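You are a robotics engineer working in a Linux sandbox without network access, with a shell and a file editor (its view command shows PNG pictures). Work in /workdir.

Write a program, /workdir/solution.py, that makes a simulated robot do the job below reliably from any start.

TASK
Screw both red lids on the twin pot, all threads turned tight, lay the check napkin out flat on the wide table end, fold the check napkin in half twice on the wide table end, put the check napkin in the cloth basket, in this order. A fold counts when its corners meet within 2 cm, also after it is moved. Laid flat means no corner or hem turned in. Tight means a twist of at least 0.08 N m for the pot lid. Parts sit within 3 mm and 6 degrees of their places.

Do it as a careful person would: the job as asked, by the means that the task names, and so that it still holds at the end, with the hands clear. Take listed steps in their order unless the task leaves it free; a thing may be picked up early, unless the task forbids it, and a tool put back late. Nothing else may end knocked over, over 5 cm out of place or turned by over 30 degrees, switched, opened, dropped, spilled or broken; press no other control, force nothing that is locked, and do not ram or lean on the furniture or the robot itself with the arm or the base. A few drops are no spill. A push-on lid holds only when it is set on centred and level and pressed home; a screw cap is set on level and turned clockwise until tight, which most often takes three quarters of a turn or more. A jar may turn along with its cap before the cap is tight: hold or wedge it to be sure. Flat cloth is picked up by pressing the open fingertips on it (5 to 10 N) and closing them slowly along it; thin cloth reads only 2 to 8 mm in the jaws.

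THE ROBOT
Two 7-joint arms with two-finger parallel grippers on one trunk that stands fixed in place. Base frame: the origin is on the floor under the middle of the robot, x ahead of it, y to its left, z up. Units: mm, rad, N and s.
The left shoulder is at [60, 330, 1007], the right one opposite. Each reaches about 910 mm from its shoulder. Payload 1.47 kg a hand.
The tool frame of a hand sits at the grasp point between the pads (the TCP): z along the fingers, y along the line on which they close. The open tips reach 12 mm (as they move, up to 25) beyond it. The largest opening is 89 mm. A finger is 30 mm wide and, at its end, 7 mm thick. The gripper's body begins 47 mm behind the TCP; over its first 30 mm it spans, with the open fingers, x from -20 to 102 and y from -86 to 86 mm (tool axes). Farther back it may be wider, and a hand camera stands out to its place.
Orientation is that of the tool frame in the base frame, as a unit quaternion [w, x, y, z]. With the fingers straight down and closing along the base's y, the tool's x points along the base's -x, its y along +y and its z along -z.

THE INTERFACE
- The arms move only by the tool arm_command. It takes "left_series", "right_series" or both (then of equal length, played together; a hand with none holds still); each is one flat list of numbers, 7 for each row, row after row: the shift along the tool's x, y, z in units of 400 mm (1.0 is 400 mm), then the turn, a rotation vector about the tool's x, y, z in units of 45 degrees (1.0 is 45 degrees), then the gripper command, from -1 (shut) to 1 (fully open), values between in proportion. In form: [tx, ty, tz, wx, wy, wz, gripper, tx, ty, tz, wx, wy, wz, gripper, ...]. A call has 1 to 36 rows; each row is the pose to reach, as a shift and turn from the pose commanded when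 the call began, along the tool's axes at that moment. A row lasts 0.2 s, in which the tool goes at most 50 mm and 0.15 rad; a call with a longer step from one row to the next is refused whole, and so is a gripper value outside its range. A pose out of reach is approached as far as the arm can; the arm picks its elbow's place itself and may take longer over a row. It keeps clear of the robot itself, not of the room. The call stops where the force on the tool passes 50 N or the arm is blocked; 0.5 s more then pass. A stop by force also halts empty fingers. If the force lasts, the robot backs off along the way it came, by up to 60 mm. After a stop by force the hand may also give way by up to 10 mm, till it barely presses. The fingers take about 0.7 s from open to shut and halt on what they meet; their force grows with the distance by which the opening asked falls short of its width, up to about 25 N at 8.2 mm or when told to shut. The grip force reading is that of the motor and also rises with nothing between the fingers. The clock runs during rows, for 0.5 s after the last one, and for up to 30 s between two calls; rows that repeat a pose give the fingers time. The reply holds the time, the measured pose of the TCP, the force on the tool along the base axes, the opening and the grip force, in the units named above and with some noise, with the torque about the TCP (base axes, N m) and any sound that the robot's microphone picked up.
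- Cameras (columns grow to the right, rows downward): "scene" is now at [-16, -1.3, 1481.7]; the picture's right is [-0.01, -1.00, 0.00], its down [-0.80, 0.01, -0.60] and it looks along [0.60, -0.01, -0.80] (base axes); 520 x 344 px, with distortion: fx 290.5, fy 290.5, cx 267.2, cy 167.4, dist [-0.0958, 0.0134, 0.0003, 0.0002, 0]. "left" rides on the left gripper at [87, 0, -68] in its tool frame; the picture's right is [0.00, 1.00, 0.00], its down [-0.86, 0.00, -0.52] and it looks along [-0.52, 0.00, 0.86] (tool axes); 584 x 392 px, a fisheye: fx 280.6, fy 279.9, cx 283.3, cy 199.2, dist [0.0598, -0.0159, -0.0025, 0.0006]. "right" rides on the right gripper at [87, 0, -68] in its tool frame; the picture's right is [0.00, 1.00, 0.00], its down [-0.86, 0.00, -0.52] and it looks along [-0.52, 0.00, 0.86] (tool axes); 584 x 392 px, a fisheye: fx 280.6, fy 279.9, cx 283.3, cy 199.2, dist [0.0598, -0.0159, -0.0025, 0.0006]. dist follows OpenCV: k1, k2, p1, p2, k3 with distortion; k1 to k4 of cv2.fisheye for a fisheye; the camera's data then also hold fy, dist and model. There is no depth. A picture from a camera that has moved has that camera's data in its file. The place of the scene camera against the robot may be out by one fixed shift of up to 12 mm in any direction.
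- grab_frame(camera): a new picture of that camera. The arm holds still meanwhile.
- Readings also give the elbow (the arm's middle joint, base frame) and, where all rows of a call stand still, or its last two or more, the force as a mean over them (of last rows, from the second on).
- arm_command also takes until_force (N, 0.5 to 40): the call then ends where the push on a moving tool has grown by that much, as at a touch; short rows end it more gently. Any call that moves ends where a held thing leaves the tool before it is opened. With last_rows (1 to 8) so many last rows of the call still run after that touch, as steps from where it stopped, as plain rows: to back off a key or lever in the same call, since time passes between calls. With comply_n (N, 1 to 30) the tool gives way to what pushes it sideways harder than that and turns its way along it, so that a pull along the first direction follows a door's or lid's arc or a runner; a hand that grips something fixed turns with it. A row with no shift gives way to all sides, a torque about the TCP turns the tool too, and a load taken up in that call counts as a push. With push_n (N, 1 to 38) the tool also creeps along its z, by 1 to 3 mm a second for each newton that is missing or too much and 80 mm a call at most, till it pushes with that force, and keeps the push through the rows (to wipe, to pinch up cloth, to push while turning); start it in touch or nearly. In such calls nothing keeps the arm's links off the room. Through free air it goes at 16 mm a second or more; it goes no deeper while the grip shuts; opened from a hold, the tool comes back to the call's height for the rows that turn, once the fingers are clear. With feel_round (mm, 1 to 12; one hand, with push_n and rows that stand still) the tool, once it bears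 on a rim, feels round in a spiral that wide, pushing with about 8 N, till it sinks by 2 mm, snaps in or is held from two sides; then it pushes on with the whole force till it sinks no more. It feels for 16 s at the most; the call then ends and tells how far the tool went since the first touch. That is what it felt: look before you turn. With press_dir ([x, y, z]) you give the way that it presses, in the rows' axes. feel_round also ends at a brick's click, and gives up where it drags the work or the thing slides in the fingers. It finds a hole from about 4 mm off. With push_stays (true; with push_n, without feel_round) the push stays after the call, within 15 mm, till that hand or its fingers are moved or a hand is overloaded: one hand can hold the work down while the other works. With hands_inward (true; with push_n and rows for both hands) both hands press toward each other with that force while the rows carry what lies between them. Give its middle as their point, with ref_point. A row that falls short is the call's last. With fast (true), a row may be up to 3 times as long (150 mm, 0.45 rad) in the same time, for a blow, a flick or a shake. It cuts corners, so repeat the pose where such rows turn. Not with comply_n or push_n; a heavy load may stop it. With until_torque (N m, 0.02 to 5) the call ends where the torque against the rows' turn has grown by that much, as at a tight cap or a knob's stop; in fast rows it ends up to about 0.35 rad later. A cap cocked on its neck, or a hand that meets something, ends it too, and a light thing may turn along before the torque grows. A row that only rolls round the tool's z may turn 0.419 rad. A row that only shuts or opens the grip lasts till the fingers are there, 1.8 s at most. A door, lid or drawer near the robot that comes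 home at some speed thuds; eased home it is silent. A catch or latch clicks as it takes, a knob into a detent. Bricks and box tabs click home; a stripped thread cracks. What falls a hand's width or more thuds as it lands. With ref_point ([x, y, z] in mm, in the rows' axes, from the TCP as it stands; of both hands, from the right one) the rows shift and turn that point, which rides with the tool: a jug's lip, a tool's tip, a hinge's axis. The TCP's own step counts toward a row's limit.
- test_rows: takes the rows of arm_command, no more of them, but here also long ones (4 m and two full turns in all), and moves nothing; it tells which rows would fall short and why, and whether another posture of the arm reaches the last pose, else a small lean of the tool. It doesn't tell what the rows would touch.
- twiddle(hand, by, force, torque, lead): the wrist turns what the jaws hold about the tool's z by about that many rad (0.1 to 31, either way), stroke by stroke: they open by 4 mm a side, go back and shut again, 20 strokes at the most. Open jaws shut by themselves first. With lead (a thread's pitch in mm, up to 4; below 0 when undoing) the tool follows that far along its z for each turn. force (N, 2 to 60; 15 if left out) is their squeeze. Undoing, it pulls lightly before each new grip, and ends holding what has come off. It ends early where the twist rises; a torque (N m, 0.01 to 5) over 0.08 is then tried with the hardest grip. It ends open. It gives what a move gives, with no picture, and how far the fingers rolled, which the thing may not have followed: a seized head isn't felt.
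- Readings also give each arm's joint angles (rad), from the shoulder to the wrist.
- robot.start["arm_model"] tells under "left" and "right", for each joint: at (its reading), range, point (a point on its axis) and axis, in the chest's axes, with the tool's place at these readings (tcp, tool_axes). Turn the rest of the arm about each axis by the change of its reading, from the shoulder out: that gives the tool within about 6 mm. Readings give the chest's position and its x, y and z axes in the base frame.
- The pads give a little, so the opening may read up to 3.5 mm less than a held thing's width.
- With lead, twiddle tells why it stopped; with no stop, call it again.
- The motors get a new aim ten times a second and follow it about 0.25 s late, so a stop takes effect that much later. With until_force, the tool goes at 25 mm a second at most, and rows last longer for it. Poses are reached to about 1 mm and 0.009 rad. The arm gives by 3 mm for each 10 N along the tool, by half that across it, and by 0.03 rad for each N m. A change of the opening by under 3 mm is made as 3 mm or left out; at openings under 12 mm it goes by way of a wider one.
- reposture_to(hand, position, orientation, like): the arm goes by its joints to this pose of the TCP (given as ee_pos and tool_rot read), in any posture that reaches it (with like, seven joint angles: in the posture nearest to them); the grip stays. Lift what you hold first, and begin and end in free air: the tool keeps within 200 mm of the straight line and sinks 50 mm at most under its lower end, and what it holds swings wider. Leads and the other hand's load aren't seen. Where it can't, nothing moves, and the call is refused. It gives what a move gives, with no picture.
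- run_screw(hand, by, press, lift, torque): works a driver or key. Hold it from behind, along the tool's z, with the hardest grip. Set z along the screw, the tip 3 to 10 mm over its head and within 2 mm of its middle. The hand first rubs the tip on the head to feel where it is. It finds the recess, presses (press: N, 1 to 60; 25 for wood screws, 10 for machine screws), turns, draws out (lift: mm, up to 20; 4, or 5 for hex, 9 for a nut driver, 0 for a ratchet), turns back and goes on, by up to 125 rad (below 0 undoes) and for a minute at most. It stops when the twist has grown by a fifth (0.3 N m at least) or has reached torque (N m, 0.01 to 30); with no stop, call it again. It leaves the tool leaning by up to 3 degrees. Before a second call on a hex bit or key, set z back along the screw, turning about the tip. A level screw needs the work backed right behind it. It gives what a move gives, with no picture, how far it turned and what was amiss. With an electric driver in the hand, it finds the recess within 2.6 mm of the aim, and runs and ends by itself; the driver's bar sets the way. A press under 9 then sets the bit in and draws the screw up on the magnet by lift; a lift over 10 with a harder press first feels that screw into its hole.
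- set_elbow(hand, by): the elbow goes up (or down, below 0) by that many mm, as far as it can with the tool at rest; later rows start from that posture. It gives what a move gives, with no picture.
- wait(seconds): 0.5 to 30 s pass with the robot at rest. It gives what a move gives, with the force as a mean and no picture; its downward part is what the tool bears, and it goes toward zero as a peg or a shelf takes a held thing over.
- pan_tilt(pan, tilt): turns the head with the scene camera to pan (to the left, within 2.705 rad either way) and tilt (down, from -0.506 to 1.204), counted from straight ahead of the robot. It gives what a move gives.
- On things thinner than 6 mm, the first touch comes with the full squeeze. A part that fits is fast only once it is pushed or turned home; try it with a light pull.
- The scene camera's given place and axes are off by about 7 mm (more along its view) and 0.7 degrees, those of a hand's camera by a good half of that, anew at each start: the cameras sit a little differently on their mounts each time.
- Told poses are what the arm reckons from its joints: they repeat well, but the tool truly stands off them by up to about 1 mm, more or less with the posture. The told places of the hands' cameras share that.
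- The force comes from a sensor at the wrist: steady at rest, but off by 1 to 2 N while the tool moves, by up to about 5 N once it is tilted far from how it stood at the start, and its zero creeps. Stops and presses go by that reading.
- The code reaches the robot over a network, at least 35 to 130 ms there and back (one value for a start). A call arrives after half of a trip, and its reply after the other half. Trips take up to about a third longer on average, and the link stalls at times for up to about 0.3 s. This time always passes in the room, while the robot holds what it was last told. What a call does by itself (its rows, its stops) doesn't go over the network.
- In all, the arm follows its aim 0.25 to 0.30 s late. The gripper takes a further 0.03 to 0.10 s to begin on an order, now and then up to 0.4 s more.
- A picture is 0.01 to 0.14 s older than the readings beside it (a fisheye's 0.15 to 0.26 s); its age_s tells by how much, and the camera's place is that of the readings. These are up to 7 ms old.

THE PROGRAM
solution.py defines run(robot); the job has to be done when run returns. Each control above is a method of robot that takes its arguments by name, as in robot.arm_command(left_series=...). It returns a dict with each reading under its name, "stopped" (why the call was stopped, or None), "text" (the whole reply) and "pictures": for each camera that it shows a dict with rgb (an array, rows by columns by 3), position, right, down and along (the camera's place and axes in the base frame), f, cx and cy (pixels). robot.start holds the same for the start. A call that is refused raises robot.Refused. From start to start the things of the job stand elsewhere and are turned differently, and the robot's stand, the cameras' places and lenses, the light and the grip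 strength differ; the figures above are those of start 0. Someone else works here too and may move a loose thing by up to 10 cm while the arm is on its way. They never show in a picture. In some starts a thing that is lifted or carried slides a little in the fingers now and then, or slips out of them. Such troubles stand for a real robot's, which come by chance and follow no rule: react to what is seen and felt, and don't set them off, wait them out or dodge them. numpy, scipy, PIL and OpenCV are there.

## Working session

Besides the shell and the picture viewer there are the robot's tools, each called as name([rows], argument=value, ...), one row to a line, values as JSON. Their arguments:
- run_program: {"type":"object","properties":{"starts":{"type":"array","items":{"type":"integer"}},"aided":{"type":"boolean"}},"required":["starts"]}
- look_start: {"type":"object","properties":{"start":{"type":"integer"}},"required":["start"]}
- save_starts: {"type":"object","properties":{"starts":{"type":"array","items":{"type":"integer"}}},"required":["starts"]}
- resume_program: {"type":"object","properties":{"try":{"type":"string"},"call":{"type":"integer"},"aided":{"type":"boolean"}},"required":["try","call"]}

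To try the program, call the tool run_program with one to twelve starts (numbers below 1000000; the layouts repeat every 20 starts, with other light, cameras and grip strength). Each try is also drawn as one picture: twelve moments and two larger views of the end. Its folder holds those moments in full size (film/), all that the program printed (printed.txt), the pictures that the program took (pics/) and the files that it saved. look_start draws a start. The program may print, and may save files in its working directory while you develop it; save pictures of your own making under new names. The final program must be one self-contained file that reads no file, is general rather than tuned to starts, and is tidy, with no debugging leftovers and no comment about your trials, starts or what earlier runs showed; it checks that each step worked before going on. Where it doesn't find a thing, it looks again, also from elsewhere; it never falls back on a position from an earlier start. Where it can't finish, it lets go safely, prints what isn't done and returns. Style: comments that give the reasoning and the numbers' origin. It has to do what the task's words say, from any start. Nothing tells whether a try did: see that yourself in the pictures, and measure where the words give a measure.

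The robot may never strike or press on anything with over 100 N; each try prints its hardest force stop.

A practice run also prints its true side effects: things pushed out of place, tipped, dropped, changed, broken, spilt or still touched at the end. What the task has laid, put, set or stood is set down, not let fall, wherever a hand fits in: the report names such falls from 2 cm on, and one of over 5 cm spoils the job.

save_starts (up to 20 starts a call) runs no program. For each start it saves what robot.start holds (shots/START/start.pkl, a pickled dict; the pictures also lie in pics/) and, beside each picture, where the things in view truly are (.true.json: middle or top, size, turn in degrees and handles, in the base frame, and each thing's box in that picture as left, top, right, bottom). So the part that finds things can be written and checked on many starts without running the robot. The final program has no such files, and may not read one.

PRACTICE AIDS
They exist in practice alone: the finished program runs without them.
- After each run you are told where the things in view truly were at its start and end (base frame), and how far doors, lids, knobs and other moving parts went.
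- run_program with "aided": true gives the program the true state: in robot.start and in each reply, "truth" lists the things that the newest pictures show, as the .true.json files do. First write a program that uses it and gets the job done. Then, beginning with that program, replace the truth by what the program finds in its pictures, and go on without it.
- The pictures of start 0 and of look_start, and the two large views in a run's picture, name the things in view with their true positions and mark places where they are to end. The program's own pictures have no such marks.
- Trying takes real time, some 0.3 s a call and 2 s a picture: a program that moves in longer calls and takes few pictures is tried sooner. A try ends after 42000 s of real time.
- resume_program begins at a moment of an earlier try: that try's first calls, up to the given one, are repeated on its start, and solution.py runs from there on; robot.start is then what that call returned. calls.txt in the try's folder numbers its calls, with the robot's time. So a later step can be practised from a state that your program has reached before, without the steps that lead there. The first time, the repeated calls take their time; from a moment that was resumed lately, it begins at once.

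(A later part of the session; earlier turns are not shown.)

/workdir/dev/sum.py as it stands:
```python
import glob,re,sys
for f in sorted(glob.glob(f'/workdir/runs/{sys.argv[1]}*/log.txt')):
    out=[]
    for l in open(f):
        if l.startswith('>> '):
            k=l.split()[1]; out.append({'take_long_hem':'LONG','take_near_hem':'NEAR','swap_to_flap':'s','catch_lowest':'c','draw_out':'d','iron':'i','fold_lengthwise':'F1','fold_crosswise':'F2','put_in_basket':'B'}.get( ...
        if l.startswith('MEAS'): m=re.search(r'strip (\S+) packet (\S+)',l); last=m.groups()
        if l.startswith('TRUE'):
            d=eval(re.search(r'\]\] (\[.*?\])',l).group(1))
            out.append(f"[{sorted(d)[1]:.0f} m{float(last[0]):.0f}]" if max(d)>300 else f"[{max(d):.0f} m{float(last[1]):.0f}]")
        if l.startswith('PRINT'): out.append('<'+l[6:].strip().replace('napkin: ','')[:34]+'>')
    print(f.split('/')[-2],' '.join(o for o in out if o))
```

```bash
cd /workdir; python3 dev/sum.py 109; python3 dev/f2.py 109; cat dev/f2.py; ls runs/109_start203/ runs/109_start203/pics | head -40
```

```text
109_start196 LONG c c s d i i i F1 [5 m2] F2 <the far hand holds the upper layer> LONG c s d i i i F1 [10 m7] F2 [22 m8] B [10 m10] <done> <real 2943>
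109_start197 LONG c c s d i i F1 [4 m5] F2 [12 m9] B [10 m13] <done> <real 1815>
109_start198 <lids: the lid is not in the finger> LONG c s d i i F1 [3 m4] F2 [6 m7] B [6 m9] <done> <real 1740>
109_start199 <lids: the lid is not in the finger> LONG c s d i i F1 [4 m12] F2 <the far hand holds the upper layer> LONG c c c c <found no long hem> LONG c c s d NEAR d d LONG c s d NEAR d i i F1 [7 m7] F2 <the far hand holds the upper layer> LONG c s c s c s <TIME UP> <real 7185>
109_start200 LONG c s d i i i F1 [5 m4] F2 [9 m4] B [6 m4] <done> <real 1747>
109_start201 <lids: a round outline is hidden> LONG c s d NEAR d i i F1 [2 m5] F2 <the far hand holds the upper layer> LONG c s d i i i F1 [3 m6] F2 <the far hand holds the upper layer> LONG c s d i i i F1 [10 m6] F2 <the far hand holds the upper layer> LONG c s d i i F1 [8 m8] F2 [12 m9] B [6 m5] <done> <real 5071>
109_start202 LONG c s <no place to pinch the napkin> LONG c s d i i i F1 [4 m4] F2 <stopped in row 12 (left hand): the> LONG c s d i i i F1 [4 m4] F2 [9 m5] B [7 m7] <done> <real 3090>
109_start203 <lids: the pot is not in view> <lids: the pot is not in view> <lids: the pot is not in view> <lids: the pot is not in view> <lids: the pot is not in view> <lids: the pot is not in view> <lids: the pot is not in view> <lids: the pot is not in view> <not done: screwing the lids on; fo> <real 58>
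109_start207 LONG c s d i i i F1 [11 m4] F2 <the far hand holds the upper layer> LONG c s d i i i F1 [8 m4] F2 [23 m6] B [15 m5] <done> <real 2879>
109_start209 LONG c s d i i i i F1 [3 m2] F2 [29 m34] <after the second fold the corners > LONG c c c c s <found no long hem> LONG c c <the hanging napkin's corner can't > LONG c <the hanging napkin's corner can't > LONG c c s d i i i F1 [6 m4] F2 <the far hand holds the upper layer> <TIME UP> <real 5943>
109_start211 LONG c c s d i i i F1 [6 m9] F2 [14 m8] B [9 m6] <done> <real 1939>
109_start213 <lids: the lid has slid in the fing> LONG c s c s d i i F1 [6 m3] F2 [8 m2] B [4 m6] <done> <real 2118>
196  L in(01,23) [ 8.9 10.9] mid [-3.3 -3.8] slide [ 6.2 -2.6] gath [-19, 15, 15, -19] op 2.4/2.4 2.1/2.4 2.1/2.4 hangdx 12 dz 0 err napkin: the far hand holds the upp []
196  L in(01,23) [9.8 9.8] mid [-0.5 -2. ] slide [ 6.1 -1.4] gath [-16, 15, 16, -17] op 4.5/4.5 2.7/3.6 2.7/3.6 hangdx 4 dz 3 err 21.7 ['7.9']
197  L in(01,23) [ 9.4 11.4] mid [-2.4 -2.4] slide [ 7.3 -4.1] gath [-19, 12, 12, -19] op 3.2/3.6 2.9/3.6 2.9/3.6 hangdx 5 dz 3 err 11.5 ['9.4']
198  L in(01,23) [9.5 8.5] mid [1.5 1. ] slide [ 7.6 -3.1] gath [-21, 13, 13, -21] op 2.7/3.1 2.7/2.7 2.7/2.7 hangdx 3 dz 4 err 5.8 ['7.3']
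199  L in(01,23) [0.6 0.1] mid [5. 1.] slide [ 8.1 -1.7] gath [-18, 12, 13, -18] op 3.8/3.5 2.1/3.1 2.1/3.1 hangdx 0 dz 1 err napkin: the far hand holds the upp []
199  L in(01,23) [0.1 2.6] mid [-0.8  1.2] slide [ 7.3 -0.5] gath [14, -15, -16, 16] op 4.9/3.5 1.8/3.1 1.8/3.1 hangdx -1 dz -2 err napkin: the far hand holds the upp []
200  L in(01,23) [8.8 9.8] mid [-2. -3.] slide [ 7.9 -5. ] gath [-20, 11, 12, -20] op 3.2/4.1 2.7/3.6 2.7/3.6 hangdx 4 dz 3 err 8.6 ['4.0']
201  R in(01,23) [8.6 8.1] mid [1.7 0.2] slide [9.6 4.6] gath [-12, 20, 19, -13] op 4.1/4.4 1.9/3.0 3.0/1.9 hangdx 0 dz 0 err napkin: the far hand holds the upp []
201  R in(01,23) [7.3 8.3] mid [0.6 0.1] slide [9.2 2.4] gath [-12, 21, 20, -13] op 5.2/3.7 1.9/3.3 3.3/1.9 hangdx 1 dz 0 err napkin: the far hand holds the upp []
201  R in(01,23) [9.4 8.9] mid [1.1 0.1] slide [10.5 -0.4] gath [-14, 16, 16, -15] op 3.7/4.1 2.2/4.1 4.1/2.2 hangdx -1 dz 5 err napkin: the far hand holds the upp []
201  R in(01,23) [7.5 8.5] mid [2. 1.] slide [8.8 2.3] gath [-14, 19, 19, -13] op 3.3/2.2 3.0/1.9 3.0/1.9 hangdx 3 dz 6 err 11.7 ['8.8']
202  L in(01,23) [6.6 8.1] mid [-2.1 -0.1] slide [ 6.9 -4. ] gath [-19, 11, 10, -19] op 4.4/3.6 2.0/3.6 45.6/46.4 hangdx 0 dz 1 err napkin: stopped in row 12 (left ha []
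202  L in(01,23) [6.7 8.7] mid [1.4 0.9] slide [ 6.7 -0.2] gath [-17, 13, 14, -16] op 5.2/6.4 2.3/2.3 2.3/2.3 hangdx 2 dz 3 err 8.8 ['4.9']
207  L in(01,23) [8.2 6.7] mid [ 1.1 -4.4] slide [ 9.1 -3.4] gath [-20, 11, 13, -20] op 3.1/3.6 1.9/3.1 1.9/3.1 hangdx 6 dz 2 err napkin: the far hand holds the upp []
207  L in(01,23) [8.1 5.1] mid [2.3 1.3] slide [ 8.3 -4.5] gath [-20, 10, 10, -19] op 4.3/4.0 2.9/3.6 2.9/3.6 hangdx -2 dz -2 err 22.6 ['5.9']
209  L in(01,23) [7. 9.] mid [-1.2 -1.2] slide [ 6.6 -4.6] gath [-20, 11, 12, -20] op 2.5/3.6 2.5/2.5 2.5/2.5 hangdx 5 dz 3 err 29.4 ['34.2']
209  L in(01,23) [6.8 8.3] mid [-2.1 -1.1] slide [8.8 1. ] gath [-14, 16, 18, -15] op 2.1/4.0 2.1/3.2 2.1/3.2 hangdx 5 dz 3 err napkin: the far hand holds the upp []
211  L in(01,23) [8.2 9.2] mid [-0.8  1.2] slide [ 9.2 -1.3] gath [-17, 14, 16, -17] op 5.2/3.6 2.4/3.6 2.4/3.6 hangdx 2 dz 3 err 14.3 ['7.6']
213  L in(01,23) [4.4 7.4] mid [-2.3 -0.3] slide [ 7.  -5.2] gath [-20, 11, 11, -20] op 2.8/2.8 2.4/2.4 2.4/2.4 hangdx 3 dz 1 err 8.1 ['2.2']
import sys,re,glob,numpy as np
for f in sorted(glob.glob(f'/workdir/runs/{sys.argv[1]}*/log.txt')):
    L=open(f).read().split('\n')
    for i,l in enumerate(L):
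        if l.startswith('>> fold_crosswise'):
            M=[x for x in L[i:i+26] if x.startswith('#') and ' t=' in x]
            k=[j for j,x in enumerate(M) if 'push_n' in x]
            if not k: print(f.split('/')[-2],'no pinch'); continue
            k=k[0]
            def C(x): return np.array(eval(re.search(r'\| (\[\[.*\]\])',x)[1]))
            def P(x): return {h:np.array(eval(p)) for h,p in re.findall(r'([LR])(\[[-\d.,]*\]) y',x)}
            c0=C(M[k-1]); p0=P(M[k-1]); p1=P(M[k]); far=max(p0,key=lambda h:p0[h][0]); near='L' if far=='R' else 'R'
            ops=lambda x:'/'.join(re.findall(r' op([\d.]+)',x))
            lo,up=(c0[:2],c0[2:]) if c0[1,2]<=c0[2,2] or 1 else (c0[2:],c0[:2])
            nxt=[x for x in L[i:i+40] if x.startswith('TRUE') or x.startswith('PRINT')][0]
            err=max(eval(re.search(r'\]\] (\[.*?\])',nxt)[1])) if nxt.startswith('TRUE') else nxt[6:40]
            M=M+M[-1:]*2; h=C(M[k+2]); g=C(M[k])-c0
            print(f.split('/')[-2][-3:],L[i-1][4:] if L[i-1].startswith('VAR') else '',far,'in(01,23)',(np.array([c0[:2,0].mean(),c0[2:,0].mean()])-p0[far][0]).round(1),'mid',(np.array([c0[:2,1].mean(),c0[2:,1].mean()])-p0[far][1]).round(1),'slide',(p1[far]-p0[far])[:2].round(1),'gath',g[:,1].tolist(),'op',ops(M[k]),ops(M[k+1]),ops(M[k+2]),'hangdx',int(h[2:,0].mean()-h[:2,0].mean()),'dz',int(h[2:,2].mean()-h[:2,2].mean()),'err',err,[x.split()[-1] for x in L[i:i+40] if x.startswith('MEAS')][:1])
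runs/109_start203/:
calls.txt
film
film.png
log.txt
pics
printed.txt
solution.py
v003_scene.pkl
v005_right.pkl
v009_right.pkl
v013_right.pkl
v017_right.pkl
v021_right.pkl
v025_right.pkl
v029_right.pkl
v033_right.pkl

runs/109_start203/pics:
000_left.json
000_left.png
000_right.json
000_right.png
000_scene.json
000_scene.png
004_scene.json
004_scene.png
006_right.json
006_right.png
011_right.json
011_right.png
016_right.json
016_right.png
022_right.json
022_right.png
027_right.json
027_right.png
032_right.json
032_right.png
037_right.json
```

```bash
cd /workdir; ls src dev | head -100; wc -l src/*
```

```text
dev:
after.py
arm.py
base.py
blunt.py
both.sh
build.sh
c1.py
c2.py
cal.py
cal2.py
chk1.py
chk2.py
col.py
corn.py
corn2.py
curl.py
cv4.py
cv5.py
cv6.py
e1.py
e10.py
e2.py
e3.py
e4.py
e5.py
e6.py
e7.py
e8.py
e9.py
ed.py
elbow.py
f1.py
f2.py
face.py
fan.py
fl.py
full.py
hook.py
i1.py
i2.py
i3.py
k1.py
k2.py
k3.py
k4.py
k5.py
k6.py
l1.py
lag.py
lg.sh
lg2.sh
lib.py
mk.sh
mont.py
n1.py
n2.py
n3.py
n4.py
n5.py
offs.py
offs2.py
p1.py
p2.py
ph.py
pv.py
q1.py
q10.py
q11.py
q12.py
q13.py
q14.py
q15.py
q16.py
q17.py
q18.py
q2.py
q20.py
q21.py
q22.py
q3.py
q4.py
q5.py
q6.py
q7.py
q8.py
q9.py
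ql.sh
raw.py
rb.sh
s1.py
sc.py
snap.py
snap2.py
src_056
src_090
src_096
src_098
step.sh
sum.py
   69 src/10_head.py
  188 src/20_camera.py
  255 src/30_body.py
  108 src/35_survey.py
  137 src/40_lidvision.py
  162 src/45_lids.py
  164 src/50_napvision.py
  399 src/60_spread.py
  152 src/70_fold.py
   77 src/80_basket.py
   66 src/90_main.py
 1777 total
```

```bash
cd /workdir; cat src/40_lidvision.py; cat runs/109_start203/printed.txt | head -60; ls runs/109_start203 runs/109_start203/pics | head -80
```

```text
# ---------------------------------------------------------------- seeing the pot and the lids

LID_YAW = 270.0        # the jaws close along the tray, and the camera is on the left
LID_OPENING = 72.0
LID_GRIP = 1.5         # the fingertips end this far above the lid's lower edge


def lid_red(rgb):
    """High on a lid's top; lower on the dark red table, the lid's ribbed side and all else."""
    return rgb[..., 0] - 0.7 * rgb[..., 1]


def ring_layers(plan, layer, radius, sectors=24):
    """For every cell as a centre, the layer's values at that radius in each direction."""
    layer = cv2.GaussianBlur(layer.astype(np.float32), (0, 0), 0.8 / plan.cell)
    return np.array([cv2.warpAffine(layer, np.float32([[1, 0, -step[1]], [0, 1, -step[0]]]), layer.shape[::-1])
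                     for step in heading(np.arange(sectors) * 360 / sectors) * radius / plan.cell])


def peaks(plan, score, least, apart):
    """Places of the score's maxima that reach least, best first."""
    score, found = score.copy(), []
    while score.max() >= least:
        found.append(plan.xy[np.unravel_index(score.argmax(), score.shape)])
        score[np.linalg.norm(plan.xy - found[-1], axis=-1) < apart] = -np.inf
    return found


def fit_circle(view, centre, z, radius, response):
    """Centre and radius of a level circle near the given one.

    response turns the colours along each spoke (0.2 mm apart) into a peak on the circle."""
    spokes = heading(np.arange(0, 360, 4))
    centre = np.array(centre[:2], float)
    for window in (3.0, 1.6):
        radii = radius + np.arange(-25, 26) * 0.2
        places = centre + radii[:, None] * spokes[:, None]
        rgb, seen = view.sample(np.dstack([places, np.full(places.shape[:2], z)]))
        strength = np.where(np.abs(radii - radius) <= window, response(rgb), -np.inf)
        good = seen.all(1) & (strength.max(1) > 0.25 * np.median(strength.max(1)))
        if good.mean() < 0.4:
            raise Setback("a round outline is hidden")
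        hits = places[np.arange(len(spokes)), strength.argmax(1)][good]
        fit = least_squares(lambda c: np.linalg.norm(hits - c[:2], axis=1) - c[2], [*centre, radius],
                            loss="cauchy", f_scale=0.25).x
        centre, radius = fit[:2], fit[2]
    return centre, radius


def find_lids(view, centre, half, z, doubt=np.inf):
    """Middles of the lids' tops that lie about on the level z; within doubt of it, z is trusted."""
    plan = Plan(view, centre, half, z)
    red = lid_red(plan.rgb)
    # A lid is an evenly red disc whose colour falls off in nearly every direction.
    inner = ring_layers(plan, red, LID_RADIUS - 4)
    outer = ring_layers(plan, np.where(plan.seen, red, 0), LID_RADIUS + 4)
    score = np.percentile(inner - outer, 20, axis=0)
    score[(np.percentile(inner, 15, axis=0) < 50) | (plan.redness < 0.35)] = 0
    lids = []
    for guess in peaks(plan, score, 14, 1.8 * LID_RADIUS):
        middle, radius = fit_circle(view, guess, z, LID_RADIUS,
                                    lambda rgb: -ndimage.gaussian_filter1d(lid_red(rgb), 3, axis=1, order=1))
        # A top off the level z looks too large or small; scaling it back finds its true level.
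        level = view.place[2] + (z - view.place[2]) * (LID_RADIUS - 0.2) / radius
        if abs(level - z) < 18:
            level = z if abs(level - z) < doubt else level
            lids.append(np.array([*view.onto([*middle, z], level), level]))
    return lids


def find_necks(view, centre, half):
    """Middles of the pots' open necks."""
    plan = Plan(view, centre, half, RIM_Z)
    # The rim is a thin lavender ring, lighter than the wall on either side, round a filling.
    blue = plan.rgb[..., 2]
    lavender = (plan.blueness > 0.15) & (np.abs(plan.redness) < 0.3)
    ridge = blue - cv2.GaussianBlur(blue, (0, 0), 2.5)
    score = np.clip(ring_layers(plan, ridge, RIM_RADIUS, 36), -10, 10).mean(0)
    score[(ring_layers(plan, lavender, RIM_RADIUS - 0.5).mean(0) < 0.6) | (plan.redness > 0.55)
          | (ring_layers(plan, lavender, 8, 8).mean(0) > 0.6)] = 0
    return [fit_circle(view, guess, RIM_Z, RIM_RADIUS,
                       lambda rgb: -ndimage.gaussian_filter1d(rgb[..., 2], 4, axis=1, order=2))[0]
            for guess in peaks(plan, score, 3, 2 * RIM_RADIUS)]


def lid_edge(view, pose):
    """How far toward the camera the held lid's lower edge lies from its place in a centred grip."""
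    toward, shifts = -heading(pose.yaw), np.arange(-12, 12.1, 0.2)
    places = pose.tip[:2] + LID_RADIUS * heading(bearing(toward) + np.arange(-30, 31, 3))[:, None] + shifts[:, None] * toward
    rgb = view.sample(np.dstack([places, np.full(places.shape[:2], pose.tip[2] - LID_GRIP)]))[0] + 4
    # The edge is seen against the tray or the pot, neither of which is red.
    redness = np.clip(np.log(rgb[..., 0] / rgb[..., 1]), 0.3, 1.1).mean(0)
    return float(shifts[ndimage.gaussian_filter1d(redness, 3, order=1).argmin()])


class Tray:
    """The tray with the pot and the loose lids, as one view shows them."""

    def __init__(self, view, centre, layout):
        self.plan = Plan(view, centre, 240, TABLE_Z + TRAY_FLOOR, 2.0)
        self.green = tray_cells(self.plan, np.abs(self.plan.xy[..., 0] - layout.spot(TABLE_DEPTH / 2)[0]) < TABLE_DEPTH / 2)
        if self.plan.area(self.green) < 70 * 70:
            raise Setback("the tray is not in view")
        self.outline = footprint(self.plan, self.green, TRAY_HEIGHT)
        self.middle = self.plan.xy[self.plan.inside(self.outline)].mean(0)
        # Each neck is open, or it has a lid whose top is some 4 mm above the rim.
        sites = [(place, False) for place in find_necks(view, self.middle, 190)]
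        sites += [(lid[:2], True) for lid in find_lids(view, self.middle, 190, RIM_Z + 5)]
        pairs = [pair for pair in combinations(sites, 2) if abs(distance(pair[0][0], pair[1][0]) - NECK_SPACING) < 9]
        if not pairs:
            raise Setback("the pot is not in view")
        self.open = [place for place, capped in pairs[0] if not capped]
        self.capped = [place for place, capped in pairs[0] if capped]
        self.lids = [lid[:2] for lid in find_lids(view, self.middle, 240, TABLE_Z + TRAY_FLOOR + LID_HEIGHT)]

    def floor(self, place):
        return TRAY_FLOOR if depth_in(self.outline, place) > 0 else 0.0

    def grip_yaw(self, lid):
        """The yaw that keeps the open fingers clear of the tray's wall, the other lid and the pot."""
        others = [(place, LID_RADIUS) for place in self.lids if distance(place, lid) > LID_RADIUS]
        others += [(place, 50.0) for place in self.open + self.capped]    # the knuckles pass the pot's walls

        def room(yaw):
            points = [lid + side * (LID_OPENING / 2 + 4) * heading(yaw + 90) + width * heading(yaw)
                      for side in (1, -1) for width in (-15, 0, 15)]
            gaps = [distance(point, place) - radius for point in points for place, radius in others]
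            return min(10, *gaps, *(abs(depth_in(self.outline, point) - 2) - 2 for point in points)) - abs(yaw - LID_YAW) / 100

        return float(max(range(180, 331, 5), key=room))

    def free_place(self, lid):
        """The roomiest place on the tray once that lid is lifted."""
        free = self.green | (np.linalg.norm(self.plan.xy - lid, axis=-1) < LID_RADIUS + 12) & self.plan.inside(self.outline)
        room = ndimage.distance_transform_edt(self.plan.closed(free, 10))
        return self.plan.xy[np.unravel_index(room.argmax(), room.shape)]
lids: the pot is not in view
lids: the pot is not in view
lids: the pot is not in view
lids: the pot is not in view
lids: the pot is not in view
lids: the pot is not in view
lids: the pot is not in view
lids: the pot is not in view
not done: screwing the lids on; folding the napkin into the basket (too many setbacks)
real 58
runs/109_start203:
calls.txt
film
film.png
log.txt
pics
printed.txt
solution.py
v003_scene.pkl
v005_right.pkl
v009_right.pkl
v013_right.pkl
v017_right.pkl
v021_right.pkl
v025_right.pkl
v029_right.pkl
v033_right.pkl

runs/109_start203/pics:
000_left.json
000_left.png
000_right.json
000_right.png
000_scene.json
000_scene.png
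004_scene.json
004_scene.png
006_right.json
006_right.png
011_right.json
011_right.png
016_right.json
016_right.png
022_right.json
022_right.png
027_right.json
027_right.png
032_right.json
032_right.png
037_right.json
037_right.png
042_right.json
042_right.png
```

```bash
cd /workdir; cat src/45_lids.py; cat dev/lib.py; cat src/35_survey.py
```

```text
# ---------------------------------------------------------------- screwing the lids on

LID_HAND = "right"
HOVER = RIM_Z + 17     # fingertips and a held lid pass over the pot and a lid on it
SEATED = RIM_Z - 7     # a lid's lower edge where its thread takes; a turn then draws it 3.3 mm down
PUSH = 9               # N; the pot's friction on the tray then holds some 0.4 N m
TIGHT = 0.17           # N m, over twice what is asked; a running thread takes 0.03


def look_aside(body, place, pose, offset):
    """A view of that place, hovering so far aside that neither fingers nor a held lid hide it.

    Lids and necks are seen at the same yaw and slant, so the camera's errors cancel between them."""
    body.go(LID_HAND, replace(pose, tip=np.array([*place + offset * heading(pose.yaw), HOVER])), step=30, rest=2)
    return body.look(LID_HAND)


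def home_in(body, place, pose, offset, find):
    """The exact place of what find sees nearest to that place, following it if it has been moved."""
    for _ in range(3):
        found = find(look_aside(body, place, pose, offset), place)
        if not found:
            break
        nearest = min(found, key=lambda thing: distance(thing[:2], place))
        if distance(nearest[:2], place) < 6:
            return nearest
        place = nearest[:2]
    raise Setback("a lid or a neck is not where it was seen")


def grip_lid(body, place, yaw, bottom, doubt):
    """Take hold of the lid near that place whose lower edge is about on the level bottom."""
    pose = Pose(np.zeros(3), yaw, opening=LID_OPENING)
    *lid, top = home_in(body, place, pose, 35, lambda view, near: find_lids(view, near, 70, bottom + LID_HEIGHT, doubt))
    body.go(LID_HAND, replace(pose, tip=np.array([*lid, HOVER])), rest=1)
    free, goal = body.force(LID_HAND)[2], replace(pose, tip=np.array([*lid, top - LID_HEIGHT + LID_GRIP]))
    if (body.go(LID_HAND, goal, step=5, until_force=5) or body.force(LID_HAND)[2] > free + 3.5
            or distance(body.pose(LID_HAND).tip, goal.tip) > 3):
        raise Setback("a finger landed on something")
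    body.grip([LID_HAND], 0)
    if abs(body.opening(LID_HAND) - 2 * LID_RADIUS) > 4:
        raise Setback("the lid is not in the fingers")


def leave_lid(body):
    body.grip([LID_HAND], max(LID_OPENING - 4, body.opening(LID_HAND)), rest=1)
    pose = body.pose(LID_HAND)
    body.go(LID_HAND, replace(pose, tip=np.array([*pose.tip[:2], max(HOVER, pose.tip[2])])), step=25)


def set_back(body, place):
    """Set the held lid down on the tray, where it comes to lie level again."""
    pose = body.pose(LID_HAND)
    body.go(LID_HAND, *(replace(pose, tip=np.array([*spot, HOVER])) for spot in (pose.tip[:2], place)), step=20)
    body.go(LID_HAND, replace(pose, tip=above(place, TRAY_FLOOR - 1)), step=5, until_force=4)


def turn(body, by, pace=10, **how):
    """Turn the lid clockwise, pace degrees a row, while pressing it down."""
    pose = body.pose(LID_HAND)
    return body.go(LID_HAND, replace(pose, yaw=pose.yaw - by), rows=int(np.ceil(abs(by) / pace)), **{"push_n": PUSH, **how})


def seated(body):
    return body.pose(LID_HAND).tip[2] - LID_GRIP < SEATED + 2.5


def start_thread(body):
    """With the lid touching the neck, see that it drops over the rim and runs freely."""
    if not seated(body):
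        turn(body, -30, push_n=5)
    if not seated(body):
        body.go(LID_HAND, body.pose(LID_HAND), rows=4, push_n=8, feel_round=6)
    yaw = body.pose(LID_HAND).yaw
    if not seated(body) or turn(body, 90, until_torque=0.1):
        turn(body, body.pose(LID_HAND).yaw - yaw - 20, push_n=3)
        raise Setback("the lid doesn't take the thread")


def fetch_lid(body, tray, lid, neck):
    """Bring a loose lid onto an open neck and start its thread; failing that, set it back on the tray."""
    grip_lid(body, lid, tray.grip_yaw(lid), TABLE_Z + tray.floor(lid), doubt=6)
    pose = body.pose(LID_HAND)
    pose = Pose(pose.tip, pose.yaw)
    try:
        body.go(LID_HAND, replace(pose, tip=np.array([*pose.tip[:2], HOVER])), step=20)
        neck = home_in(body, neck, pose, 52, lambda view, near: find_necks(view, near, 150))
        if abs(lid_edge(look_aside(body, neck, pose, 0), body.pose(LID_HAND))) > 2.5:
            raise Setback("the lid has slid in the fingers")
        body.go(LID_HAND, replace(pose, tip=np.array([*neck, SEATED - 3])), step=3, until_force=4)
        start_thread(body)
    except Setback:
        if abs(body.opening(LID_HAND) - 2 * LID_RADIUS) < 8:
            set_back(body, tray.free_place(lid))
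        raise


def wrist_room(body):
    """How many degrees the wrist can still turn clockwise, of the 335 it has."""
    pose = body.pose(LID_HAND)
    return pose.yaw - arm_bearing(LID_HAND, pose.tip) - 10


def regrip(body):
    """Take the lid anew with the wrist wound back."""
    held = body.pose(LID_HAND)
    # The push has bent the arm; it is eased first, or the open fingers would sink.
    body.go(LID_HAND, held.shifted([0, 0, 4]), replace(held.shifted([0, 0, 6]), opening=LID_OPENING - 4), rest=2)
    body.go(LID_HAND, Pose(held.tip, held.yaw, opening=LID_OPENING - 4))
    body.go(LID_HAND, replace(body.pose(LID_HAND), yaw=held.yaw + 240))
    body.grip([LID_HAND], 0)


def tighten(body):
    """Turn the held lid till the wrist feels it tight; the thread has about one turn."""
    for _ in range(5):
        if wrist_room(body) < 90:
            regrip(body)
        if turn(body, wrist_room(body) - 48, until_torque=0.05):
            # The seat takes 0.005 N m more for each degree, and then comes a hard stop.
            for _ in range(16):
                turn(body, 3, 1.5)
                if body.twist(LID_HAND) >= TIGHT:
                    if not seated(body):
                        raise Setback("the lid is cocked")
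                    return
    raise Setback("the lid doesn't get tight")


def see_tray(body, layout, attempt):
    """The tray from above; from another side and from higher up on later attempts."""
    centre = layout.tray.mean(0)
    yaw, height = ((LID_YAW, 280), (180, 330), (100, 300))[attempt % 3]
    return Tray(body.look_at(LID_HAND, above(centre, 30), height, yaw, lean=8), centre, layout)


def screw_lids(body, layout):
    """Go on till both necks show a lid that has been felt tight."""
    tight, setbacks = [], 0
    while setbacks < 8:
        try:
            tray = see_tray(body, layout, setbacks)
            layout.tray, layout.pot = tray.outline, tray.open + tray.capped
            loose = [lid for lid in tray.capped if all(distance(lid, done) > 15 for done in tight)]
            if loose:
                grip_lid(body, loose[0], LID_YAW, SEATED, doubt=0)
            elif not tray.open:
                return
            elif tray.lids:
                # Each lid goes on the neck on its own side of the tray.
                fetch_lid(body, tray, *(min(places, key=lambda place: place[1]) for places in (tray.lids, tray.open)))
            else:
                raise Setback("a lid is not in view")
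            tighten(body)
            tight.append(body.pose(LID_HAND).tip[:2])
        except Setback as setback:
            print("lids:", setback)
            setbacks += 1
        leave_lid(body)
    raise Setback("too many setbacks")
import glob,pickle,re,sys
for _f in sorted(glob.glob('/workdir/src/*.py')): exec(compile(open(_f).read(),_f,'exec'))
np.set_printoptions(suppress=True, linewidth=220, precision=1)
class FakeRobot:
    def __init__(s,d): s.d=d; s.start=dict(d['readings'],pictures={})
    def grab_frame(s,camera): return {'pictures':{camera:s.d['pic']}}
def loadview(f):
    d=pickle.load(open(f,'rb'))
    if d['camera']=='scene': return View(d['pic']),d
    b=Body(FakeRobot(d)); b.mount=dict(d['mount']); b.mount_fit={h:1 for h in SIDE}
    return b.look(d['camera']),d
def loadlayout(run):
    L=Layout(); s=pickle.load(open(f'{run}/state.pkl','rb'))['L']; L.front=s[0]; L.tray=np.array(s[1]); L.basket=np.array(s[2]); L.pot=list(np.array(s[3])); return L
def img(plan,*masks):
    im=plan.rgb.clip(0,255).astype(np.uint8).copy()
    for m,c in zip(masks,[(0,0,255),(0,255,0),(255,0,255)]):
        cv2.drawContours(im,cv2.findContours(m.astype(np.uint8),cv2.RETR_LIST,cv2.CHAIN_APPROX_NONE)[0],-1,c,1)
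    return im[::-1,::-1]
def save(name,ims):
    h=max(i.shape[0] for i in ims)
    cv2.imwrite(name,np.hstack([np.pad(i,((0,h-i.shape[0]),(0,4),(0,0))) for i in ims])[...,::-1])


# ---------------------------------------------------------------- seeing the table

def pale(plan):
    """Cells of the napkin's or the basket's colours: neither red, green, blue nor black."""
    return plan.seen & (np.abs(plan.redness - 0.07) < 0.3) & (plan.blueness < 0.12) & (plan.rgb[..., 1] > 28)


def table_top(plan):
    """The cells that show the table's red wood, and the x of its front edge."""
    wood = plan.opened(plan.seen & (plan.redness > 0.6), 12)
    if plan.area(wood) < 150 * 150:
        raise Setback("the table is not in view")
    # The lower quarter of the columns' first wood: fingers, cloth or basket hide the edge in some of them.
    return wood, float(np.percentile(plan.xy[wood.argmax(0), 0, 0][wood.any(0)], 25))


def without_floor(plan):
    """The plan from the table's front edge on: the floor is as pale as the napkin's white."""
    plan.seen &= plan.xy[..., 0] > table_top(plan)[1] + 2
    return plan


def cloth_mask(plan):
    """The cells that show the napkin; none if it isn't in view."""
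    light = pale(plan)
    inner = plan.shrunk(light, 3)
    # The checks swing the blueness by 0.05 to 0.2 (root mean square), the basket's weave by under 0.02.
    swing = plan.mean(plan.blueness, inner, 2) - plan.mean(plan.blueness, inner, 10)
    yellow = inner & (plan.blueness < -0.45) & (swing < -0.04) & (plan.mean(swing ** 2, inner, 10) > 0.06 ** 2)
    if plan.area(yellow) < 300:
        return np.zeros_like(light)
    # The napkin's white and yellow share one tint, and the basket's is 0.09 redder. Bright cells tell it
    # best, unless they are overexposed. The blurred border with the table is taken back in afterward.
    tint, red = plan.redness + 0.16 * plan.blueness, plan.rgb[..., 0]
    telling = yellow & (red > 0.7 * np.median(red[yellow])) & (red < 244)
    own = light & (plan.mean(tint, light, 1.5) < np.median(tint[telling if telling.sum() > 50 else yellow]) + 0.045)
    # No part of the napkin is farther than a check and a half from yellow, unlike floor and robot.
    own = plan.opened(own & plan.grown(yellow, 22), 5)
    return ndimage.binary_fill_holes(best_patch(plan.closed(light & plan.grown(own, 3), 4), yellow))


def footprint(plan, mask, height):
    """The outline on the table of an upright thing that high, from its silhouette in a plan."""
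    low = cv2.convexHull(plan.xy[mask].astype(np.float32))[:, 0]
    high = plan.view.onto(np.column_stack([low, np.full(len(low), plan.z)]), plan.z + height)
    _, shared = cv2.intersectConvexConvex(low, high.astype(np.float32))
    return (low if shared is None else shared[:, 0]).astype(float)


def basket_cells(plan):
    return pale(plan) & (plan.blueness < -0.22) & ~plan.grown(cloth_mask(plan), 6)


def tray_cells(plan, within):
    green = plan.opened(within & plan.seen & (plan.redness < -0.3) & (plan.blueness < -0.1), 4)
    return green & best_patch(plan.closed(green, 90))    # the pot, 72 wide, splits the tray in two


def depth_in(outline, place):
    """How far inside an outline a place lies; negative outside."""
    return cv2.pointPolygonTest(np.float32(outline), tuple(map(float, place)), True)


class Layout:
    """What stands where on the table: the tray toward the right hand, the basket toward the left."""

    def __init__(self):
        self.front = None                  # x of the table's front edge
        self.tray = self.basket = None     # footprints
        self.pot = []                      # the middles of its necks

    def survey(self, view, centre, half):
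        plan = Plan(view, centre, half, TABLE_Z, 2.0)
        wood, front = table_top(plan)
        top = plan.inside(plan.xy[wood]) & (np.abs(plan.xy[..., 0] - front - TABLE_DEPTH / 2) < TABLE_DEPTH / 2 + 15)
        green = tray_cells(plan, top)
        tan = best_patch(plan.opened(top & basket_cells(plan), 24))
        if plan.area(green) < 70 * 70 or plan.area(tan) < 100 * 100:
            raise Setback("the tray or the basket is not in view")
        self.front = front
        self.tray, self.basket = footprint(plan, green, TRAY_HEIGHT), footprint(plan, tan, BASKET_HEIGHT)

    @property
    def gap(self):
        return self.basket[:, 1].min() - self.tray[:, 1].max()

    def spot(self, behind, aside=0.0):
        """The place that far behind the front edge and to the left of the gap's middle."""
        return np.array([self.front + behind, self.tray[:, 1].max() + self.gap / 2 + aside])

    def has_room(self, pose):
        """Whether a hand can come down there: on the table, off the walls of tray and basket, off the pot."""
        def shadow(xs, splay, heights):
            points = [(x, side * (pose.opening / 2 + splay), -z) for x in xs for side in (1, -1) for z in heights]
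            return cv2.convexHull(np.float32(pose.tip + pose.rotation.apply(points))[:, :2].copy())[:, 0]

        def off_walls(outline, splay, height):
            fingers = shadow((-20, 20), splay, (0, height))
            return (not cv2.intersectConvexConvex(fingers, np.float32(outline))[0]
                    or all(depth_in(outline, point) > 8 for point in fingers))

        # The fingers' backs splay out as they rise. The knuckles and the camera begin 72 mm up,
        # a little lower than the pot's lids.
        return (shadow((-15, 15), 9, [0])[:, 0].min() > self.front - 4
                and off_walls(self.tray, 15, TRAY_HEIGHT) and off_walls(self.basket, 33, BASKET_HEIGHT)
                and all(depth_in(shadow((-22, 104), 44, [72]), neck) < -LID_RADIUS - 5 for neck in self.pot))
```

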